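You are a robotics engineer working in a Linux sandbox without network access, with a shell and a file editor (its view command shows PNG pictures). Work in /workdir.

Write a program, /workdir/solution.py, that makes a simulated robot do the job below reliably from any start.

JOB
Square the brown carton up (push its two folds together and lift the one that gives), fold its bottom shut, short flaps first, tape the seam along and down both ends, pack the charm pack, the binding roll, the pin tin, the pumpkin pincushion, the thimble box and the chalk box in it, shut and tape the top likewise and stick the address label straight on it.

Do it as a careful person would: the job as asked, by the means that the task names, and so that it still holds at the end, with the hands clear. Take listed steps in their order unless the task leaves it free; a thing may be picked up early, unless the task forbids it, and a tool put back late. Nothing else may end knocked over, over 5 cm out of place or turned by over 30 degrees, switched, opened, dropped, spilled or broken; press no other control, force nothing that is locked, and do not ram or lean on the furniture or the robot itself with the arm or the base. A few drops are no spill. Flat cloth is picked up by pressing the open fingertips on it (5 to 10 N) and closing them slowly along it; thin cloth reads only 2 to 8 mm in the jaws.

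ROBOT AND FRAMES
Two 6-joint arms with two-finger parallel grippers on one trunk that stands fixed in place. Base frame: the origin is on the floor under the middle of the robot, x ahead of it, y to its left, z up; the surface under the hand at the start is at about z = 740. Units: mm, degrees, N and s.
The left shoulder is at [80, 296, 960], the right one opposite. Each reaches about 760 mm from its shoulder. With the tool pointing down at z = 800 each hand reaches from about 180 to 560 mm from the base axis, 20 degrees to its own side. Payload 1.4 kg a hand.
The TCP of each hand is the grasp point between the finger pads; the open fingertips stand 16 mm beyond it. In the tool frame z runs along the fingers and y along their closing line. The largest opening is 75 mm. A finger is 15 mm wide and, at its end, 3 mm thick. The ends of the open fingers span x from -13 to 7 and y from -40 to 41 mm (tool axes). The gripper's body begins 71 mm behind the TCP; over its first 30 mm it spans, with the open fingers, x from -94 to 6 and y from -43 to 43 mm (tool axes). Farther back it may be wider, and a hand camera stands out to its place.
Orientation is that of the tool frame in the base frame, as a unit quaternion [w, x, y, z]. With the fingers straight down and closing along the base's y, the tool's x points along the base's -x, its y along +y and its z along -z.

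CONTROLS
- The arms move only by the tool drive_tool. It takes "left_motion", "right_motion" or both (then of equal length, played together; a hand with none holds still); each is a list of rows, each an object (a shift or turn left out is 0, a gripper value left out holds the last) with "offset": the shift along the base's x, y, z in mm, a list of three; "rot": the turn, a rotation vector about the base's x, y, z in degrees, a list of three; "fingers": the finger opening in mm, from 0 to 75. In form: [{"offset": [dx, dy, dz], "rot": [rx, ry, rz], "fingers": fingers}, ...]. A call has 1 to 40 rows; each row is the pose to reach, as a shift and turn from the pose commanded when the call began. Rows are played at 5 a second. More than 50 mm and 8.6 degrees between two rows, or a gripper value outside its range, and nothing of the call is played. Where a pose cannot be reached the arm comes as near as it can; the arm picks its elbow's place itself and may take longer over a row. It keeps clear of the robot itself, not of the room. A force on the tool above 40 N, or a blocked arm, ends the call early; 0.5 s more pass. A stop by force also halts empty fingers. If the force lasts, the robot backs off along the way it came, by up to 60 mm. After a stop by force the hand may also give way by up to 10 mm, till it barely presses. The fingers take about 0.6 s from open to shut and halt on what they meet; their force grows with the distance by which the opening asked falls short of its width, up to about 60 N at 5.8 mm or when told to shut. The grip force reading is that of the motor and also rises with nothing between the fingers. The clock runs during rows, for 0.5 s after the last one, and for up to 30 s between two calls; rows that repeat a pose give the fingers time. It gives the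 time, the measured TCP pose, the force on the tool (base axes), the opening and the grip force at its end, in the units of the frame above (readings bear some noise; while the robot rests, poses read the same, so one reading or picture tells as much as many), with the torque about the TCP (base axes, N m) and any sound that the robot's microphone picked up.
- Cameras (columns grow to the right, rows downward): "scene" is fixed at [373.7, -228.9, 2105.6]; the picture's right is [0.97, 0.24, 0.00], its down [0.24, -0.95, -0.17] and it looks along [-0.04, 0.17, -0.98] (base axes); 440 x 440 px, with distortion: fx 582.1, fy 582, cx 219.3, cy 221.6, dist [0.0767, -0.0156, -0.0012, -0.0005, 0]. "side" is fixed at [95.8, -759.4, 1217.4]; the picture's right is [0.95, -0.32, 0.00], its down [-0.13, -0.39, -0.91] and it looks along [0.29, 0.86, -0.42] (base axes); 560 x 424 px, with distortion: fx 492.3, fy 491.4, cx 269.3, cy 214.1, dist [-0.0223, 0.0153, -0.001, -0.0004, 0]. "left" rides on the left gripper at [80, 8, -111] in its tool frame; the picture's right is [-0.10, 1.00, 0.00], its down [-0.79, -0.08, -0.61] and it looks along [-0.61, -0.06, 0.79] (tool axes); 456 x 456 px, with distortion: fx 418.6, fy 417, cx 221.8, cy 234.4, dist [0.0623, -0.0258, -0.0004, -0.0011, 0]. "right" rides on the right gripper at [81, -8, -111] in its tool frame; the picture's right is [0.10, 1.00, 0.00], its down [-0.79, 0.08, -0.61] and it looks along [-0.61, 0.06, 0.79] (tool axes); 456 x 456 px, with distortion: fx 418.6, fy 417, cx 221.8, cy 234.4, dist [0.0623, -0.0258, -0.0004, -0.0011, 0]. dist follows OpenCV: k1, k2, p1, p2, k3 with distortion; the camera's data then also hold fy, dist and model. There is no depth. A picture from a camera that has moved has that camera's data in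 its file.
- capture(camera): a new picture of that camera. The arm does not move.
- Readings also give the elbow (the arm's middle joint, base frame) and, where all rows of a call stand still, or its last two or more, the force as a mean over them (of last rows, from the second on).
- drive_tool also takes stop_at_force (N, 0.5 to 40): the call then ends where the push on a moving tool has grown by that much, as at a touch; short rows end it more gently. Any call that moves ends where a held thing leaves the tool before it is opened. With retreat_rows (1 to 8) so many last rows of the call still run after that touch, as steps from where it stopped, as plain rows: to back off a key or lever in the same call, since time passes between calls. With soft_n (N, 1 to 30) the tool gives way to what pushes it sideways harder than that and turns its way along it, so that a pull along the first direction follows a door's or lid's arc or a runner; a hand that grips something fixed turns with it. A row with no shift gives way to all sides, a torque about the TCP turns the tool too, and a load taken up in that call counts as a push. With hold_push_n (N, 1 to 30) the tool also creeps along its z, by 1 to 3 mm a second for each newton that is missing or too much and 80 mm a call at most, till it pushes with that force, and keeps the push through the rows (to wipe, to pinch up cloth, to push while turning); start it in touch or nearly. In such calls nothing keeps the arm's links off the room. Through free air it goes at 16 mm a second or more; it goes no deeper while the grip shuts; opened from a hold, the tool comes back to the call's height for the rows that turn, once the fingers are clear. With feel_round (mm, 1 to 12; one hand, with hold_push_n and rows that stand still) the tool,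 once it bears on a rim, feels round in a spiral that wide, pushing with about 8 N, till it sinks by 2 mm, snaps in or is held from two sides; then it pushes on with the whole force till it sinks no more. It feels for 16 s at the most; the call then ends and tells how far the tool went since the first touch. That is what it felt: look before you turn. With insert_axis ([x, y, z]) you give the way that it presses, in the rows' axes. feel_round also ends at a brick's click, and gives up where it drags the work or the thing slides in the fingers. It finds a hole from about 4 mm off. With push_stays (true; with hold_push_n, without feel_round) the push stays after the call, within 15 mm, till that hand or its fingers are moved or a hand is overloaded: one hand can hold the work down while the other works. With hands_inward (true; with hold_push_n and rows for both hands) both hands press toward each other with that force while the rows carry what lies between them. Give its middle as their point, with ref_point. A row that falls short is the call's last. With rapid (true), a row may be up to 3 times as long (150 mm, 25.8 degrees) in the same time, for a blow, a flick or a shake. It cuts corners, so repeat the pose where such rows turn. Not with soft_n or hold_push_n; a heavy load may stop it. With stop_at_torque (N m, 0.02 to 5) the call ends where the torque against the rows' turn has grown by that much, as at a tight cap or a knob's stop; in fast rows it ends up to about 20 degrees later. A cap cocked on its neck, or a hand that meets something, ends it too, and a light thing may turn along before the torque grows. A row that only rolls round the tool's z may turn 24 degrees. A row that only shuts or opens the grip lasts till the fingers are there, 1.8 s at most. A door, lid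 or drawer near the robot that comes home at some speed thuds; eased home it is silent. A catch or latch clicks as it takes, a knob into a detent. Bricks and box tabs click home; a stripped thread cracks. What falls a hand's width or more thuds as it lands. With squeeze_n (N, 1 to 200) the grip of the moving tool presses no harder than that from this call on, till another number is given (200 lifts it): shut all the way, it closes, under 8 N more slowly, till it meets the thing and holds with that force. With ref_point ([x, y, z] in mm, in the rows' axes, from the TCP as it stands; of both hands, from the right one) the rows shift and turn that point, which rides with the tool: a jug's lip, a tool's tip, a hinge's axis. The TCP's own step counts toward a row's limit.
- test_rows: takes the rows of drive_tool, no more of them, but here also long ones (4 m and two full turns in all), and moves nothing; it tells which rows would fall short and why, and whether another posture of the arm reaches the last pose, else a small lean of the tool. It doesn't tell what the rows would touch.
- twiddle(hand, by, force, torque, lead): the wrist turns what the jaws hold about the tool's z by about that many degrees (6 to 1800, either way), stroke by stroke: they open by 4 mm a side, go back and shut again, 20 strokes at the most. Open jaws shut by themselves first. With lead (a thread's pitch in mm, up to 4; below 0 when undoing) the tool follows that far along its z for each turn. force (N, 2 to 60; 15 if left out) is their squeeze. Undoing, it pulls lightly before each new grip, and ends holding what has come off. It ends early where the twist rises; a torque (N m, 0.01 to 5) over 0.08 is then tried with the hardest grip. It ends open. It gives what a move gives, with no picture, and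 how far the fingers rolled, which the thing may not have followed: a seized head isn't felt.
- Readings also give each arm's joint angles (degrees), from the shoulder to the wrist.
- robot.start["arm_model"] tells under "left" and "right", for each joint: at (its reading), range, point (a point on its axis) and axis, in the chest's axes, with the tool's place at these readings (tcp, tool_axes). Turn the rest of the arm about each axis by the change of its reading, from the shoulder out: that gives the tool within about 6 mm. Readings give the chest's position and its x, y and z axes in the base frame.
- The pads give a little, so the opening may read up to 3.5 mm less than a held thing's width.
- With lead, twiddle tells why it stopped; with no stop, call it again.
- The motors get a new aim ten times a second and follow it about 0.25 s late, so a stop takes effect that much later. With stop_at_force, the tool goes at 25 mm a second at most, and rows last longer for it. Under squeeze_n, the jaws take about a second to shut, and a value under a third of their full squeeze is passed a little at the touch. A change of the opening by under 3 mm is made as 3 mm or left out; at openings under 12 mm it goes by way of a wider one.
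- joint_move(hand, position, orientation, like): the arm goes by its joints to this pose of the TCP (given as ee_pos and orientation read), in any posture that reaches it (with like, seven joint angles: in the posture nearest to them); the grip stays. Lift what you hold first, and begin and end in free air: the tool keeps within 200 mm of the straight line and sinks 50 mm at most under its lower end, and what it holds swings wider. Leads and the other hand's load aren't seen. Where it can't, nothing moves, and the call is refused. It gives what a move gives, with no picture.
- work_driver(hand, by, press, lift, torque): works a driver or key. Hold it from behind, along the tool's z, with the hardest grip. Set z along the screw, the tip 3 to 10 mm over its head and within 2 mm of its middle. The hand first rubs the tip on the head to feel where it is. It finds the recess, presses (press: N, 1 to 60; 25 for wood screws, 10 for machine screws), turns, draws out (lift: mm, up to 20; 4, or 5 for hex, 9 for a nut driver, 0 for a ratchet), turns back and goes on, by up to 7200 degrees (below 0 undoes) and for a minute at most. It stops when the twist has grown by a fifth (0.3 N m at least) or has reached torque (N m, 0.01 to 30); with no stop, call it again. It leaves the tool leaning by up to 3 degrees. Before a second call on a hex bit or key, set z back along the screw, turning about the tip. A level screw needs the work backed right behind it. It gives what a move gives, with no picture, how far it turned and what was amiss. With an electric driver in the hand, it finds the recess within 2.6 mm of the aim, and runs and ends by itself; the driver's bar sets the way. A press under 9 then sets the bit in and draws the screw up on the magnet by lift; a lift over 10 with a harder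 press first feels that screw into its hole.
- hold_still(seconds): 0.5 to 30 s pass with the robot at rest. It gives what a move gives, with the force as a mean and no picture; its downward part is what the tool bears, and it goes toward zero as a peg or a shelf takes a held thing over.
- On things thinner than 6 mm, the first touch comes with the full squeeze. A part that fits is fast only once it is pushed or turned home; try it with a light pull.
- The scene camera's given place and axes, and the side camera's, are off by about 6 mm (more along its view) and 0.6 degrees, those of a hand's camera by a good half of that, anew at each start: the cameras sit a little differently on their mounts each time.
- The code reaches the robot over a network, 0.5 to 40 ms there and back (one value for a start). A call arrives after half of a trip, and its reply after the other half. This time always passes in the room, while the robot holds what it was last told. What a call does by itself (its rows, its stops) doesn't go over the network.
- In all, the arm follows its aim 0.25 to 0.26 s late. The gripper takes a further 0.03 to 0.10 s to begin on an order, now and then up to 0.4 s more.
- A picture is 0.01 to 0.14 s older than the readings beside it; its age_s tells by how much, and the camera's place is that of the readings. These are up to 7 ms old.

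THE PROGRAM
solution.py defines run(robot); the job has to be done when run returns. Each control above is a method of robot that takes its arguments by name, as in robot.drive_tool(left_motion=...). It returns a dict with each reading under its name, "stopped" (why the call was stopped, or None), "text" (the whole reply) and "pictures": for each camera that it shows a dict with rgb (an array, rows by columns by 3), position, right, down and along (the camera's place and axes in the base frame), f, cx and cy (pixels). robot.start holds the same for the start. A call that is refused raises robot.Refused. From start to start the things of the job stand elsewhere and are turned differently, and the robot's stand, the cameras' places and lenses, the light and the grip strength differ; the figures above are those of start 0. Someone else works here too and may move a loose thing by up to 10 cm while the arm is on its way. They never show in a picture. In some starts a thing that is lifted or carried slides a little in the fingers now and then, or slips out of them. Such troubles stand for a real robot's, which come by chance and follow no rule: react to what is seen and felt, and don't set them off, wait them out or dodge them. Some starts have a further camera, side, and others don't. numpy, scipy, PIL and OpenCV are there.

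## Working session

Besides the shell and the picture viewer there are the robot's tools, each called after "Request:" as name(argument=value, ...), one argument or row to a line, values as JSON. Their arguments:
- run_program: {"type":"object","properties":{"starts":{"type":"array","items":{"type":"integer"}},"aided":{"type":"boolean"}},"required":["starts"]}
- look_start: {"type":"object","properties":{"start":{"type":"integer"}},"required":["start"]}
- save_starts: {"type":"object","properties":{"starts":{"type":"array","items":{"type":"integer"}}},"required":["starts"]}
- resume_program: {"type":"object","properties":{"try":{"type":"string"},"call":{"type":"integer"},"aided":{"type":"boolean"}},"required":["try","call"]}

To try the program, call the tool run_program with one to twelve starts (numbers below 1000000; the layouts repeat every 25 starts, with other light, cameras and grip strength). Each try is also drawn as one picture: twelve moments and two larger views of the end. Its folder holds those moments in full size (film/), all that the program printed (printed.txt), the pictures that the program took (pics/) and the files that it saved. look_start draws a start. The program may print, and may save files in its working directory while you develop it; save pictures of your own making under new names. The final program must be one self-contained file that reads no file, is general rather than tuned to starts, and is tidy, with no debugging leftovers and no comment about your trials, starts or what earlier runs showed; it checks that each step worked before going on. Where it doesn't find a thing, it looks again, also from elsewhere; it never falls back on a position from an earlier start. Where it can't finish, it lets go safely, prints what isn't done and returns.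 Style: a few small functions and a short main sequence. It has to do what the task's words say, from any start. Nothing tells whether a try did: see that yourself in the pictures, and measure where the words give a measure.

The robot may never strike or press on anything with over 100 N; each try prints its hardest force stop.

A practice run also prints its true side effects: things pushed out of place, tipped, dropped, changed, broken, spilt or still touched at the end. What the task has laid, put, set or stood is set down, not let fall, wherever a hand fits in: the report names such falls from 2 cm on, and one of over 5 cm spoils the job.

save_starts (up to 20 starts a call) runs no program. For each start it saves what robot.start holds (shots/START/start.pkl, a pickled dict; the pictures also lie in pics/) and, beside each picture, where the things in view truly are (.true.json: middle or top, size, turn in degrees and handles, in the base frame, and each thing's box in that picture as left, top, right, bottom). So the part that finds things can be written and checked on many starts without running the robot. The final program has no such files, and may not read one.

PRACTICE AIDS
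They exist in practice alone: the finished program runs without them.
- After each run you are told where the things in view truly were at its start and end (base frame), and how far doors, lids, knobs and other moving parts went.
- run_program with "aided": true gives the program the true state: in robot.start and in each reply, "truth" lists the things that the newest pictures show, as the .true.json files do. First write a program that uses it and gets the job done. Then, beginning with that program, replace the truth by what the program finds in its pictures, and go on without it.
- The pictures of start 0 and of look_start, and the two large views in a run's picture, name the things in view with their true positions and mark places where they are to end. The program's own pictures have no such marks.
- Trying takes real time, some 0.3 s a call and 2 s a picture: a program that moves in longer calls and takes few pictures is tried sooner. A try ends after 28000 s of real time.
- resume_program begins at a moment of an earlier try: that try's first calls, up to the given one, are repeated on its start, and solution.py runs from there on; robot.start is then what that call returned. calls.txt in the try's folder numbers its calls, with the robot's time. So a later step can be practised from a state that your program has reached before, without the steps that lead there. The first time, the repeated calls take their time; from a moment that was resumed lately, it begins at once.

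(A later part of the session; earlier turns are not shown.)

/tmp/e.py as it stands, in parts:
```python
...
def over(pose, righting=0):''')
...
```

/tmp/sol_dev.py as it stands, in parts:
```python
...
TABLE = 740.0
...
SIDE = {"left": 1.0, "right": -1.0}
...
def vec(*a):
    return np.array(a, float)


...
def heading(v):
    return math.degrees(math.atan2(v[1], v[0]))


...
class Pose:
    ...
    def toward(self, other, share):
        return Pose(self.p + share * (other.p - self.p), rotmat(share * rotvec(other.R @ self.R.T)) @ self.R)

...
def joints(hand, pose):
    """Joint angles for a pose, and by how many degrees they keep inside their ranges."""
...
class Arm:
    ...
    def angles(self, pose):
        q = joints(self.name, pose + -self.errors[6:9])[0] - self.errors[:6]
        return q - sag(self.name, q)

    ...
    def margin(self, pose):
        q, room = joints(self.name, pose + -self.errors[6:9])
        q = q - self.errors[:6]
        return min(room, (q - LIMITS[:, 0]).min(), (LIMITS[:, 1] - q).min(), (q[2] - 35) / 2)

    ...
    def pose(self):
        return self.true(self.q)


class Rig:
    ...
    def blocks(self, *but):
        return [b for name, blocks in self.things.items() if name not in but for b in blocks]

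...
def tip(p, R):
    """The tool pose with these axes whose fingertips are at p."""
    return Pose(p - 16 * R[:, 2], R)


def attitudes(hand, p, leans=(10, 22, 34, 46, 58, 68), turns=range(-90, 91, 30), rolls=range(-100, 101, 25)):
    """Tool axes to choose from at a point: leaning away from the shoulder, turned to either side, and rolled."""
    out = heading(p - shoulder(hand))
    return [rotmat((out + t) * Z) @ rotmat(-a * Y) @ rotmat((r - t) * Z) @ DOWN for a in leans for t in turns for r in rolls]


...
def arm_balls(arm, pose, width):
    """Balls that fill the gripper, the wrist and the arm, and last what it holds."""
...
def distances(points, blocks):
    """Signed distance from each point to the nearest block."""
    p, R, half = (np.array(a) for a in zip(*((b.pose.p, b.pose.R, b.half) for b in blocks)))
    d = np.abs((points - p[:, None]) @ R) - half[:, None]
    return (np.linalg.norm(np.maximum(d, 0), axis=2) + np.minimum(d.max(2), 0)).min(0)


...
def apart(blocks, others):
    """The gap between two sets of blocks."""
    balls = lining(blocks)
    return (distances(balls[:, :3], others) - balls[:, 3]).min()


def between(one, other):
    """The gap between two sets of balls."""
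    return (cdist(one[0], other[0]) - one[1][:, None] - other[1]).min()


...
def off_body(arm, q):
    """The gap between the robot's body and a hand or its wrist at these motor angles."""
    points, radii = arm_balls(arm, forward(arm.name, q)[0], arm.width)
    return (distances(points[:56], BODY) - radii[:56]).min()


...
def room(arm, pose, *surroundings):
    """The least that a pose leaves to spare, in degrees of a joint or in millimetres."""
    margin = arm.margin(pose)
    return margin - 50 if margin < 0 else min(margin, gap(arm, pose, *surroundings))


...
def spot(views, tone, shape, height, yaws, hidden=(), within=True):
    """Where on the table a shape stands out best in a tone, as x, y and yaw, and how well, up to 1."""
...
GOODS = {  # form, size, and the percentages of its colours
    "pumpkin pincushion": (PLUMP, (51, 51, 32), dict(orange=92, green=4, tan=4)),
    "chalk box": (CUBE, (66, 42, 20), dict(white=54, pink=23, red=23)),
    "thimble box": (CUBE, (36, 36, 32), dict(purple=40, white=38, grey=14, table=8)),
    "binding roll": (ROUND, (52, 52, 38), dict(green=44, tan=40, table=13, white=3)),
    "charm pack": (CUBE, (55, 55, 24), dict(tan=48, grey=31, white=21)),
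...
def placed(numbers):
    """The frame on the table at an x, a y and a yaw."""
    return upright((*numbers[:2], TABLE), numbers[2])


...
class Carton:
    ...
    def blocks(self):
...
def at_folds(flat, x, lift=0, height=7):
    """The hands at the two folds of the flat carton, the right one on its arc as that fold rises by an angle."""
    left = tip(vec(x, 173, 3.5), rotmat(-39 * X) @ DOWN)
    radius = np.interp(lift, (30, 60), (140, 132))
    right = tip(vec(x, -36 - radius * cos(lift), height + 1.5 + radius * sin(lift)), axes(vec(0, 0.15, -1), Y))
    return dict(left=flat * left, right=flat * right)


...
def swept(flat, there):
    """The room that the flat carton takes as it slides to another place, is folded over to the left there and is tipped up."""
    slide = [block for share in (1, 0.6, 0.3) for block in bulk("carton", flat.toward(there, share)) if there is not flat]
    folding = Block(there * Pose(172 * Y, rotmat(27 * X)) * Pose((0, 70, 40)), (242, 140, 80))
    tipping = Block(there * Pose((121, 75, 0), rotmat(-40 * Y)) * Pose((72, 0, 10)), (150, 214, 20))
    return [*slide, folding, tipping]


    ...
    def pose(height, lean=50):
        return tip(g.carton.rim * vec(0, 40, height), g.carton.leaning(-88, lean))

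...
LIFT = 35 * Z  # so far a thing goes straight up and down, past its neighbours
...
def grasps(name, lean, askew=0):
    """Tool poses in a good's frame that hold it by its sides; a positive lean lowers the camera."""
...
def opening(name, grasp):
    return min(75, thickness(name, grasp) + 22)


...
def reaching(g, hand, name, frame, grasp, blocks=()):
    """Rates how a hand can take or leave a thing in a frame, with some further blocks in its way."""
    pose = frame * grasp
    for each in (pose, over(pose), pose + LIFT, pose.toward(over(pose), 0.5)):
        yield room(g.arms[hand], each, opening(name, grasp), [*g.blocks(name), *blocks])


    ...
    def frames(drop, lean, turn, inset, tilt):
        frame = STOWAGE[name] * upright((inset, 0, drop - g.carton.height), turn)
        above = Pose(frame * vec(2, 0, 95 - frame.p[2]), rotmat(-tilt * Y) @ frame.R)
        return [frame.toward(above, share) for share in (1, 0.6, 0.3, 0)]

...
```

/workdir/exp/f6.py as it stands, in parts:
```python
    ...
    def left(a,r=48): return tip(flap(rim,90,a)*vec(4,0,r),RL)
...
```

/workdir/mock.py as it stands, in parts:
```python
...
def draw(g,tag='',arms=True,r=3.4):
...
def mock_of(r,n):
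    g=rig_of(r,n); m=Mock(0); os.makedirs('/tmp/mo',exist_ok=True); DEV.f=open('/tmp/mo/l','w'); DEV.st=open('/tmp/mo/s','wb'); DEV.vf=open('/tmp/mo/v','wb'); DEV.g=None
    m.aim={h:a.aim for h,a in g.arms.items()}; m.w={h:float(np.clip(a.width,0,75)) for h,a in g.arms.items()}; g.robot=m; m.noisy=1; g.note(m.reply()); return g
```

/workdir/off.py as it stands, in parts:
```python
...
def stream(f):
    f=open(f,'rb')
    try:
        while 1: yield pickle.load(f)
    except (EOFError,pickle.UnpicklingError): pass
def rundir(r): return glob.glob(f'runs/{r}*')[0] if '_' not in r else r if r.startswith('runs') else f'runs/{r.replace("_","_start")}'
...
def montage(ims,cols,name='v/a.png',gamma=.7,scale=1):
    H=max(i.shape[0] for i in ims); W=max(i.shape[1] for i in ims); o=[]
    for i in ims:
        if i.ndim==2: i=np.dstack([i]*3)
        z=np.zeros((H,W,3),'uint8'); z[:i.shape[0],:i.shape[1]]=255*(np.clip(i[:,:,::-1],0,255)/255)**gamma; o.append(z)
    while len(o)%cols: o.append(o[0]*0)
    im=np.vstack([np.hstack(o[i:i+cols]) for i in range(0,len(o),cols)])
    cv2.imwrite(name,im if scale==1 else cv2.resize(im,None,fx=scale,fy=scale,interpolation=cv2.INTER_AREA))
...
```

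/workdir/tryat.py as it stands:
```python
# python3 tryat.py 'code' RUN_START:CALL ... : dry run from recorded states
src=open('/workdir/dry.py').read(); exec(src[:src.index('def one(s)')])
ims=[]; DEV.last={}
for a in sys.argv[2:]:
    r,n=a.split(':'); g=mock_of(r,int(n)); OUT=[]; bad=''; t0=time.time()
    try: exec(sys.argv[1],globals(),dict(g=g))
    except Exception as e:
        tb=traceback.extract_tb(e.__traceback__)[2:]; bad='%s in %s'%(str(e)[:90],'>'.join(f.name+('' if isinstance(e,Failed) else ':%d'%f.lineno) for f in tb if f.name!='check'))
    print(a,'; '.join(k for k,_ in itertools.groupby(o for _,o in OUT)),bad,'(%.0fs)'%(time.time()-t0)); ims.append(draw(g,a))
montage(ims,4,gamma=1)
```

```bash
cd /workdir && ls runs/103_start182/ && ls runs/103_start182/film | head -20
```

```text
calls.txt
film
film.png
log.txt
pics
printed.txt
solution.py
states.bin
views.bin
00_0s.png
01_46s.png
02_113s.png
03_232s.png
04_339s.png
05_481s.png
06_612s.png
07_755s.png
08_844s.png
09_1025s.png
10_1167s.png
11_1205s.png
```

```bash
cd /workdir && cat > /tmp/a.py <<'E'
exec(open('/workdir/mock.py').read())
g=mock_of('103_182',80)
def terms(hand,name,pose,w):
    arm=g.arms[hand]; q,m=joints(hand,pose)
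    pts,r=arm_balls(arm,pose,w)
    o={'margin':arm.margin(pose),'table':(pts[10:,2]-r[10:]).min()+8-TABLE,'body':off_body(arm,arm.angles(pose))}
    for n,b in g.things.items():
        if n!=name and b: o[n]=(distances(pts,b)-r).min()
    k=min(o,key=o.get); return k,round(o[k],1),np.round(q)
for name in ('charm pack','binding roll'):
    fr=g.frames[name]; print(name,fr.p,heading(fr.R[:,0]))
    for hand in SIDE:
        R=[]
        for askew,lean in itertools.product((0,-12,12),range(-30,61,10)):
            for i,gr in enumerate(grasps(name,lean,askew)):
                R.append((min(reaching(g,hand,name,fr,gr)),askew,lean,i,gr))
        R.sort(key=lambda x:-x[0])
        for r,a,l,i,gr in R[:5]:
            p=fr*gr
            print(' ',hand,round(r,1),a,l,i,[terms(hand,name,e,opening(name,gr))[:2] for e in (p,over(p),p+LIFT)],terms(hand,name,p,70)[2])
montage([draw(g,'182',r=1.7)],1,gamma=1)
E
python3 /tmp/a.py
```

```text
charm pack [203.2 136.6 740. ] 80.72412440019535
  left -2.5 12 -30 3 [('body', np.float64(-2.5)), ('margin', np.float64(23.9)), ('body', np.float64(21.1))] [ 31.  40. 117.  49.  74.  30.]
  left -5.6 0 -30 3 [('thimble box', np.float64(-5.6)), ('margin', np.float64(20.6)), ('body', np.float64(16.9))] [ 35.  42. 113.  53.  78.  22.]
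  left -5.6 -12 -30 3 [('thimble box', np.float64(-5.6)), ('margin', np.float64(18.0)), ('body', np.float64(8.3))] [ 39.  44. 110.  56.  81.  15.]
  left -6.7 12 -20 3 [('body', np.float64(-6.7)), ('margin', np.float64(31.9)), ('body', np.float64(20.5))] [ 33.  31. 125.  40.  78.  34.]
  left -8.0 0 -20 3 [('body', np.float64(-8.0)), ('margin', np.float64(29.5)), ('body', np.float64(16.4))] [ 37.  33. 122.  43.  81.  26.]
  right 4.9 0 -20 3 [('thimble box', np.float64(4.9)), ('margin', np.float64(9.8)), ('margin', np.float64(13.4))] [60. 64. 60. 63. 71. 68.]
  right 0.6 -12 -20 3 [('thimble box', np.float64(0.6)), ('margin', np.float64(17.2)), ('body', np.float64(8.1))] [60. 58. 73. 53. 70. 80.]
  right -3.2 -12 50 1 [('body', np.float64(-3.2)), ('margin', np.float64(5.6)), ('body', np.float64(4.9))] [  58.   62.   67.   63.   41. -106.]
  right -4.3 -12 -10 3 [('body', np.float64(-4.3)), ('body', np.float64(13.1)), ('body', np.float64(6.1))] [63. 55. 75. 51. 80. 84.]
  right -5.0 0 -10 3 [('body', np.float64(-5.0)), ('margin', np.float64(14.1)), ('body', np.float64(13.9))] [64. 59. 67. 57. 80. 73.]
binding roll [203.4 234.5 740. ] 0.0
  left 10.2 12 -30 0 [('body', np.float64(10.2)), ('margin', np.float64(22.2)), ('body', np.float64(12.1))] [  9.  32. 128.  48.  80.  18.]
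  left 10.0 -12 -30 1 [('body', np.float64(10.0)), ('margin', np.float64(21.7)), ('body', np.float64(14.4))] [ 10.  33. 127.  49.  81.  16.]
  left 9.6 0 -30 0 [('body', np.float64(9.6)), ('margin', np.float64(20.8)), ('body', np.float64(19.1))] [ 14.  33. 126.  50.  83.  12.]
  left 8.1 0 -30 1 [('body', np.float64(10.8)), ('margin', np.float64(23.4)), ('body', np.float64(8.1))] [  5.  31. 130.  47.  78.  22.]
  left 6.5 -12 -20 2 [('body', np.float64(7.1)), ('body', np.float64(21.1)), ('body', np.float64(6.5))] [  5.  20. 140.  37.  79.  31.]
  right -2.9 0 60 7 [('body', np.float64(-1.7)), ('margin', np.float64(13.5)), ('body', np.float64(-2.9))] [ 62.  64.  64.  33.  32. -68.]
  right -4.2 0 -30 16 [('body', np.float64(3.4)), ('margin', np.float64(9.6)), ('body', np.float64(-4.2))] [ 63.  68.  54.  51.  61. 104.]
  right -4.2 0 -20 16 [('body', np.float64(-0.4)), ('margin', np.float64(5.6)), ('body', np.float64(-4.2))] [ 65.  69.  47.  59.  71. 106.]
  right -7.1 12 -20 15 [('body', np.float64(-5.4)), ('margin', np.float64(3.2)), ('body', np.float64(-7.1))] [ 66.  63.  58.  50.  72. 115.]
  right -7.1 12 -30 15 [('body', np.float64(-2.1)), ('margin', np.float64(5.4)), ('body', np.float64(-7.1))] [ 63.  62.  66.  40.  62. 114.]
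```

View /workdir/runs/103_start182/film/00_0s.png

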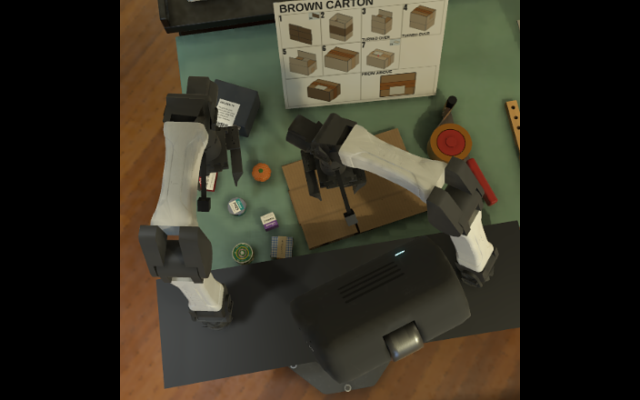

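```bash
cd /workdir && sed -n '22,75p' runs/103_start189/log.txt | cut -c1-160; python3 tryat.py 'pass' 103_189:80 103_189:140 103_189:200 2>&1 | tail -3
```

```text
STEP 72 open_flat
carton [347.5 -208.2 17.7] 0.71 0.42
squaring [22. 128.] 1.7 0 2.6
shift charm l [484. 204.] 9.5
charm pack [299.7 17.4 5.2] 0.75 0.62
shift charm l [484. 204.] 9.5
#88 took charm pack carton[330 -141 742] y-72 t0 BW=178 LW=2 RW=2
shift bindi l [628. 180.] 10.0
binding roll [301.7 115.3 0. ] 0.51 0.59
shift bindi l [628. 180.] 10.0
#102 took binding roll 
shift chalk r [604. -108.] 10.0
chalk box [395.9 100.6 35.4] 0.65 0.85
shift chalk r [604. -108.] 9.5
#118 took chalk box 
shift pin t r [628. -300.] 9.7
pin tin [420.6 14.9 0. ] 0.50 0.55
shift pin t r [628. -300.] 10.0
#132 took pin tin 
shift pumpk r [244. -444.] 8.3
pumpkin pincushion [430. 193. 0.] 0.53 0.66
shift pumpk r [244. -444.] 8.1
#146 took pumpkin pincushion 
carton [347.8 -209.2 17.6] 0.71 0.47
squaring [22. 149.] 5.6 0 3.2
drag 0 15.0
drag 38 -5.9
TROUBLE the right hand has no room to slide the carton 
STEP 167 open_flat
carton [347.5 -208.9 17.7] 0.70 0.46
squaring [23. 149.] 5.7 0 3.2
drag 0 15.0
drag 44 -5.0
TROUBLE the right hand has no room to slide the carton 
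STEP 182 open_flat
carton [347.8 -209.2 17.6] 0.70 0.43
squaring [22. 149.] 5.6 0 3.2
drag 0 15.0
drag 38 -6.6
TROUBLE the right hand has no room to slide the carton 
STEP 197 tidy_up
  File "<string>", line 48, in mock_of
  File "<string>", line 14, in rig_of
KeyError: 200
```

View /workdir/v/a.png

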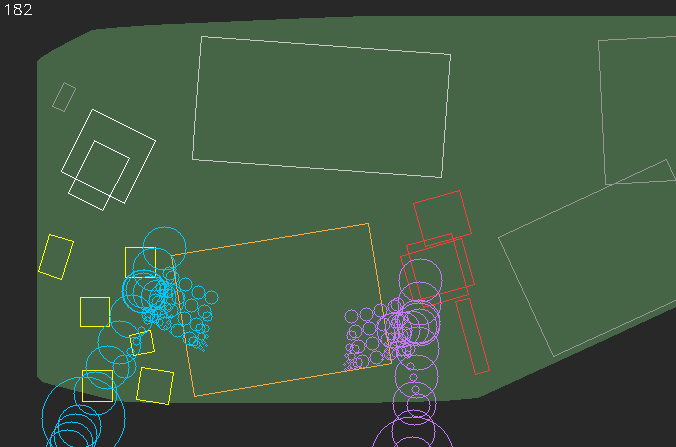

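```bash
cd /workdir && cat > /tmp/a.py <<'E'
exec(open('/workdir/mock.py').read())
ims=[]
for r,n in (('103_189',78),('103_189',165),('099_164',80)):
    try: g=mock_of(r,n)
    except Exception as e: print(r,e); continue
    ims.append(draw(g,r,arms=False,r=2.2))
    flat=g.frames['carton']; fixed=g.blocks('carton',*GOODS)
    print(r,flat.p,heading(flat.R[:,0]),'spot',g.spot.p)
    def near(blocks):
        o={n:apart(blocks,b) for n,b in g.things.items() if b and n!='carton' and n not in GOODS}; k=min(o,key=o.get); return k,round(o[k])
    for nums in ((flat.p[0],flat.p[1],heading(flat.R[:,0])),(370,-200,12),(370,-200,4),(370,-160,12),(370,-120,12),(355,-200,0),(400,-200,12)):
        there=placed(nums)
        *slide,folding,tipping=swept(flat,there)
        print(' ',np.round(nums),'x',round(((there*(70*Y))[0]-335)/5,1),'hands',[round(min(room(g.arms[h],at_folds(there,x,l)[h]+there.R@(0,8*SIDE[h],2),10,fixed) for l in (0,90)),1) for x in (0,-30) for h in SIDE],'slide',near(slide),'tip',near([tipping]),'lab',round(apart(g.things['label'],[folding])))
montage(ims,2,gamma=1)
E
python3 /tmp/a.py; ls -d runs/*_start164
```

```text
103_189 [ 346.6 -210.3  740. ] 17.66863123134316 spot [ 444. -192.  740.]
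  [ 347. -210.   18.] x -1.9 hands [np.float64(2.5), np.float64(-15.8), np.float64(-26.0), np.float64(-15.8)] slide ('gun', 42) tip ('label', -8) lab 53
  [ 370 -200   12] x 4.1 hands [np.float64(24.6), np.float64(-15.8), np.float64(19.2), np.float64(-15.8)] slide ('label', 33) tip ('label', -14) lab 7
  [ 370 -200    4] x 6.0 hands [np.float64(2.1), np.float64(-13.5), np.float64(24.6), np.float64(13.6)] slide ('label', 25) tip ('label', 9) lab -25
  [ 370 -160   12] x 4.1 hands [np.float64(24.6), np.float64(-4.7), np.float64(19.0), np.float64(-4.7)] slide ('label', 23) tip ('label', -31) lab -1
  [ 370 -120   12] x 4.1 hands [np.float64(24.6), np.float64(5.7), np.float64(18.7), np.float64(6.6)] slide ('label', 15) tip ('label', -32) lab -8
  [ 355 -200    0] x 4.0 hands [np.float64(1.1), np.float64(14.4), np.float64(24.6), np.float64(19.2)] slide ('gun', 28) tip ('label', 18) lab -28
  [ 400 -200   12] x 10.1 hands [np.float64(1.7), np.float64(-19.7), np.float64(24.6), np.float64(-18.7)] slide ('label', 11) tip ('label', -11) lab -22
103_189 [ 347.8 -209.2  740. ] 17.60781956011173 spot [ 444. -192.  740.]
  [ 348. -209.   18.] x -1.7 hands [np.float64(3.9), np.float64(-15.8), np.float64(-24.6), np.float64(-15.8)] slide ('gun', 43) tip ('label', -10) lab 51
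  [ 370 -200   12] x 4.1 hands [np.float64(24.6), np.float64(-15.8), np.float64(19.2), np.float64(-15.8)] slide ('label', 33) tip ('label', -14) lab 7
  [ 370 -200    4] x 6.0 hands [np.float64(2.1), np.float64(-13.5), np.float64(24.6), np.float64(13.6)] slide ('label', 25) tip ('label', 9) lab -25
  [ 370 -160   12] x 4.1 hands [np.float64(24.6), np.float64(-4.7), np.float64(19.0), np.float64(-4.7)] slide ('label', 23) tip ('label', -31) lab -1
  [ 370 -120   12] x 4.1 hands [np.float64(24.6), np.float64(5.7), np.float64(18.7), np.float64(6.6)] slide ('label', 15) tip ('label', -32) lab -8
  [ 355 -200    0] x 4.0 hands [np.float64(1.1), np.float64(14.4), np.float64(24.6), np.float64(19.2)] slide ('gun', 28) tip ('label', 18) lab -28
  [ 400 -200   12] x 10.1 hands [np.float64(1.7), np.float64(-19.7), np.float64(24.6), np.float64(-18.7)] slide ('label', 11) tip ('label', -11) lab -22
099_164 [Errno 2] No such file or directory: 'runs/099_start164/states.bin'
runs/098_start164
```

View /workdir/v/a.png

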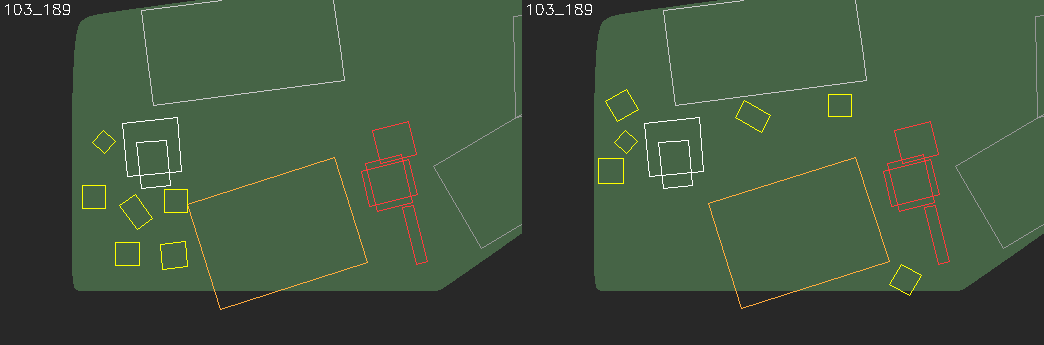

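```bash
cd /workdir && grep -E "squaring|drag|shift|fold [0-9]" runs/098_start164/log.txt | head -20; cat > /tmp/a.py <<'E'
exec(open('/workdir/mock.py').read())
g=mock_of('103_189',165)
flat=g.frames['carton']; there=placed((370,-60,12))
def terms(hand,pose,w):
    arm=g.arms[hand]; q,m=joints(hand,pose)
    pts,r=arm_balls(arm,pose,w)
    o={'margin':arm.margin(pose),'table':(pts[10:,2]-r[10:]).min()+8-TABLE,'body':off_body(arm,arm.angles(pose)),'other':between((pts,r),arm_balls(g.left,g.left.pose,50))-10}
    for n,b in g.things.items():
        if n!='carton' and b: o[n]=(distances(pts,b)-r).min()
    k=min(o,key=o.get); return k,round(float(o[k]),1)
hand='right'; s=-1
print(g.left.pose.p,g.left.idle)
for y in (110,70):
  for x in (-30,-70,20):
    track=[flat.toward(there, share) * vec(x, s * y, 11 - s) for share in np.linspace(0, 1, 6)]
    for lean,turn in ((15,0),(0,0),(35,0),(15,30),(15,-30)):
        way=[tip(p, attitudes(hand, p, [lean], [turn], [turn])[0]) for p in track]
        print(x,y,lean,turn,min((terms(hand,p,50) for p in way),key=lambda t:t[1]),end=' | ')
    print()
E
python3 /tmp/a.py
```

```text
squaring [20. -21.] 10.1 -30 3.4
shift pin t l [364. 180.] 12.0
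shift pin t l [364. 180.] 11.9
squaring [20. -21.] 10.1 -30 3.4
drag 1 14.9
drag 0 15.0
#120 dragged [1. -4. -5.] [3. 5. -2.] 
squaring [2. 7.] 2.2 -30 3.4
drag 1 14.9
drag 0 15.0
#142 dragged [1. 1. -6.] [-2. -1. -2.] carton[362 -164 742] y-85 t0
squaring [0. 0.] 0.0 -30 11.1
#162 fold 0 -7 carton[358 -156 742] y-82 t0
#163 fold 0 -7 
#164 fold 12 -8 
#165 fold 45 -3 
#166 fold 90 0 
#167 fold 50 -3 
shift gun r [431. -472.] 12.0
shift gun r [431. -472.] 12.0
[ 282.8 -109.9  808. ] False
-30 110 15 0 ('other', -59.6) | -30 110 0 0 ('other', -23.4) | -30 110 35 0 ('other', -34.3) | -30 110 15 30 ('other', -55.8) | -30 110 15 -30 ('other', -57.9) | 
-70 110 15 0 ('other', -62.9) | -70 110 0 0 ('other', -40.6) | -70 110 35 0 ('other', -56.6) | -70 110 15 30 ('other', -64.3) | -70 110 15 -30 ('other', -65.8) | 
20 110 15 0 ('other', -27.8) | 20 110 0 0 ('other', -5.9) | 20 110 35 0 ('other', -55.2) | 20 110 15 30 ('other', -25.3) | 20 110 15 -30 ('other', -26.7) | 
-30 70 15 0 ('other', -69.5) | -30 70 0 0 ('other', -33.9) | -30 70 35 0 ('other', -41.8) | -30 70 15 30 ('other', -66.1) | -30 70 15 -30 ('other', -66.8) | 
-70 70 15 0 ('other', -68.6) | -70 70 0 0 ('other', -49.4) | -70 70 35 0 ('other', -63.0) | -70 70 15 30 ('other', -67.5) | -70 70 15 -30 ('other', -69.7) | 
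20 70 15 0 ('other', -34.0) | 20 70 0 0 ('other', -24.9) | 20 70 35 0 ('other', -67.3) | 20 70 15 30 ('other', -31.9) | 20 70 15 -30 ('other', -32.7) | 
```

```bash
cd /workdir && grep -n -E "TROUBLE|^rest|^gun|shift gun" runs/103_start190/log.txt | cut -c1-150; tail -25 runs/103_start190/log.txt | cut -c1-150; cat > /tmp/a.py <<'E'
exec(open('/workdir/mock.py').read())
S=dict(stream(rundir('103_190')+'/states.bin')); n=max(S)
g=mock_of('103_190',n)
def terms(hand,name,pose,w):
    arm=g.arms[hand]; q,m=joints(hand,pose)
    pts,r=arm_balls(arm,pose,w)
    o={'margin':arm.margin(pose),'table':(pts[10:,2]-r[10:]).min()+8-TABLE,'body':off_body(arm,arm.angles(pose))}
    for n,b in g.things.items():
        if n!=name and b: o[n]=(distances(pts,b)-r).min()
    k=min(o,key=o.get); return k,round(float(o[k]),1)
fr=g.frames['gun']; print(fr.p,heading(fr.R[:,0]),g.homes['gun'].p)
for lean in range(-60,121,20):
    p=fr*grasps('gun',lean)[0]; print(lean,[terms('right','gun',e,44) for e in (p,over(p),p+LIFT)],np.round(joints('right',p)[0]))
montage([draw(g,'190',r=1.7,arms=False)],1,gamma=1)
E
python3 /tmp/a.py
```

```text
3:gun [465.9 -587.4 15.9] 0.57 0.29
14:gun [466.9 -589.7 15.3] 0.54 0.27
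78:gun [468. -590.5 14.9] 0.49 0.35
111:TROUBLE the roller has left its way 
115:gun [471.1 -591.4 15.9] 0.49 0.37
219:TROUBLE an arm was stopped 
254:gun [472.9 -592.5 16.8] 0.49 0.36
263:TROUBLE an arm was stopped 
266:gun [510.5 -599.2 38. ] 0.48 0.47
267:rest [-160. -140.] 0.0 -58.9
268:TROUBLE there is no room to turn the gun 
271:rest [-160. -140.] 0.0 -58.9
272:TROUBLE there is no room to turn the gun 
275:gun [511.3 -599.1 38.5] 0.55 0.42
276:shift gun r [468. -591.] -58.9
277:TROUBLE there is no room to move the gun 
280:gun [510.9 -599. 38.5] 0.57 0.42
281:shift gun r [468. -591.] -58.9
282:TROUBLE there is no room to move the gun 
285:gun [511.1 -599.1 38.4] 0.56 0.42
286:shift gun r [468. -591.] -58.9
287:TROUBLE there is no room to move the gun 
#859 track [429. -176. 793.] yaw 33 err [-1.2 -4.1 1. ] 0.5 skew -0 flaps [90. 90. 90. 90.] ['0.54', '0.53'] carton[491 -134 792] y-58 t90 BT=52 FT=52
STEP 859 tape
gun [510.5 -599.2 38. ] 0.48 0.47
rest [-160. -140.] 0.0 -58.9
TROUBLE there is no room to turn the gun 
#879 track [429. -176. 793.] yaw 32 err [-1.3 -3.6 1. ] 0.4 skew -0 flaps [90. 90. 90. 90.] ['0.55'] 
STEP 879 tape
rest [-160. -140.] 0.0 -58.9
TROUBLE there is no room to turn the gun 
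#895 track [430. -176. 793.] yaw 32 err [-1. -3.5 1. ] 0.2 skew 0 flaps [90. 90. 90. 90.] ['0.55'] 
STEP 895 tidy_up
gun [511.3 -599.1 38.5] 0.55 0.42
shift gun r [468. -591.] -58.9
TROUBLE there is no room to move the gun 
#915 track [429. -176. 793.] yaw 32 err [-1.3 -3.7 1. ] 0.4 skew -0 flaps [90. 90. 90. 90.] ['0.54'] 
STEP 915 tidy_up
gun [510.9 -599. 38.5] 0.57 0.42
shift gun r [468. -591.] -58.9
TROUBLE there is no room to move the gun 
#935 track [429. -176. 793.] yaw 32 err [-1.4 -3.7 1. ] 0.4 skew -0 flaps [90. 90. 90. 90.] ['0.53'] 
STEP 935 tidy_up
gun [511.1 -599.1 38.4] 0.56 0.42
shift gun r [468. -591.] -58.9
TROUBLE there is no room to move the gun 
#955 track [429. -176. 793.] yaw 32 err [-1.1 -4. 1. ] 0.4 skew 0 flaps [90. 90. 90. 90.] ['0.54'] 
[ 511.1 -599.1  740. ] 38.37636908979695 [ 468.  -590.5  740. ]
-60 [('margin', -50.2), ('margin', -65.9), ('margin', -51.4)] [-30.  88.  17.  87. 118. -65.]
-40 [('margin', -35.8), ('margin', -49.6), ('margin', -38.3)] [-32.  86.  17.  84. 109. -69.]
-20 [('margin', -23.1), ('margin', -35.1), ('margin', -26.6)] [-34.  84.  17.  82. 100. -72.]
0 [('margin', -12.3), ('margin', -23.1), ('margin', -16.6)] [-37.  83.  17.  80.  90. -76.]
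20 [('margin', -8.9), ('margin', -13.8), ('margin', -8.9)] [-40.  82.  17.  79.  80. -78.]
40 [('margin', -3.4), ('margin', -8.9), ('margin', -8.9)] [-43.  82.  17.  78.  70. -81.]
60 [('margin', -0.5), ('margin', -8.9), ('margin', -3.8)] [-46.  77.  28.  72.  60. -84.]
80 [('margin', 0.1), ('margin', -8.9), ('margin', -2.3)] [-50.  78.  30.  71.  50. -87.]
100 [('margin', -1.2), ('margin', -10.0), ('margin', -3.3)] [-52.  81.  26.  73.  40. -91.]
120 [('margin', -8.0), ('margin', -19.4), ('margin', -8.9)] [-55.  88.  17.  80.  30. -96.]
```

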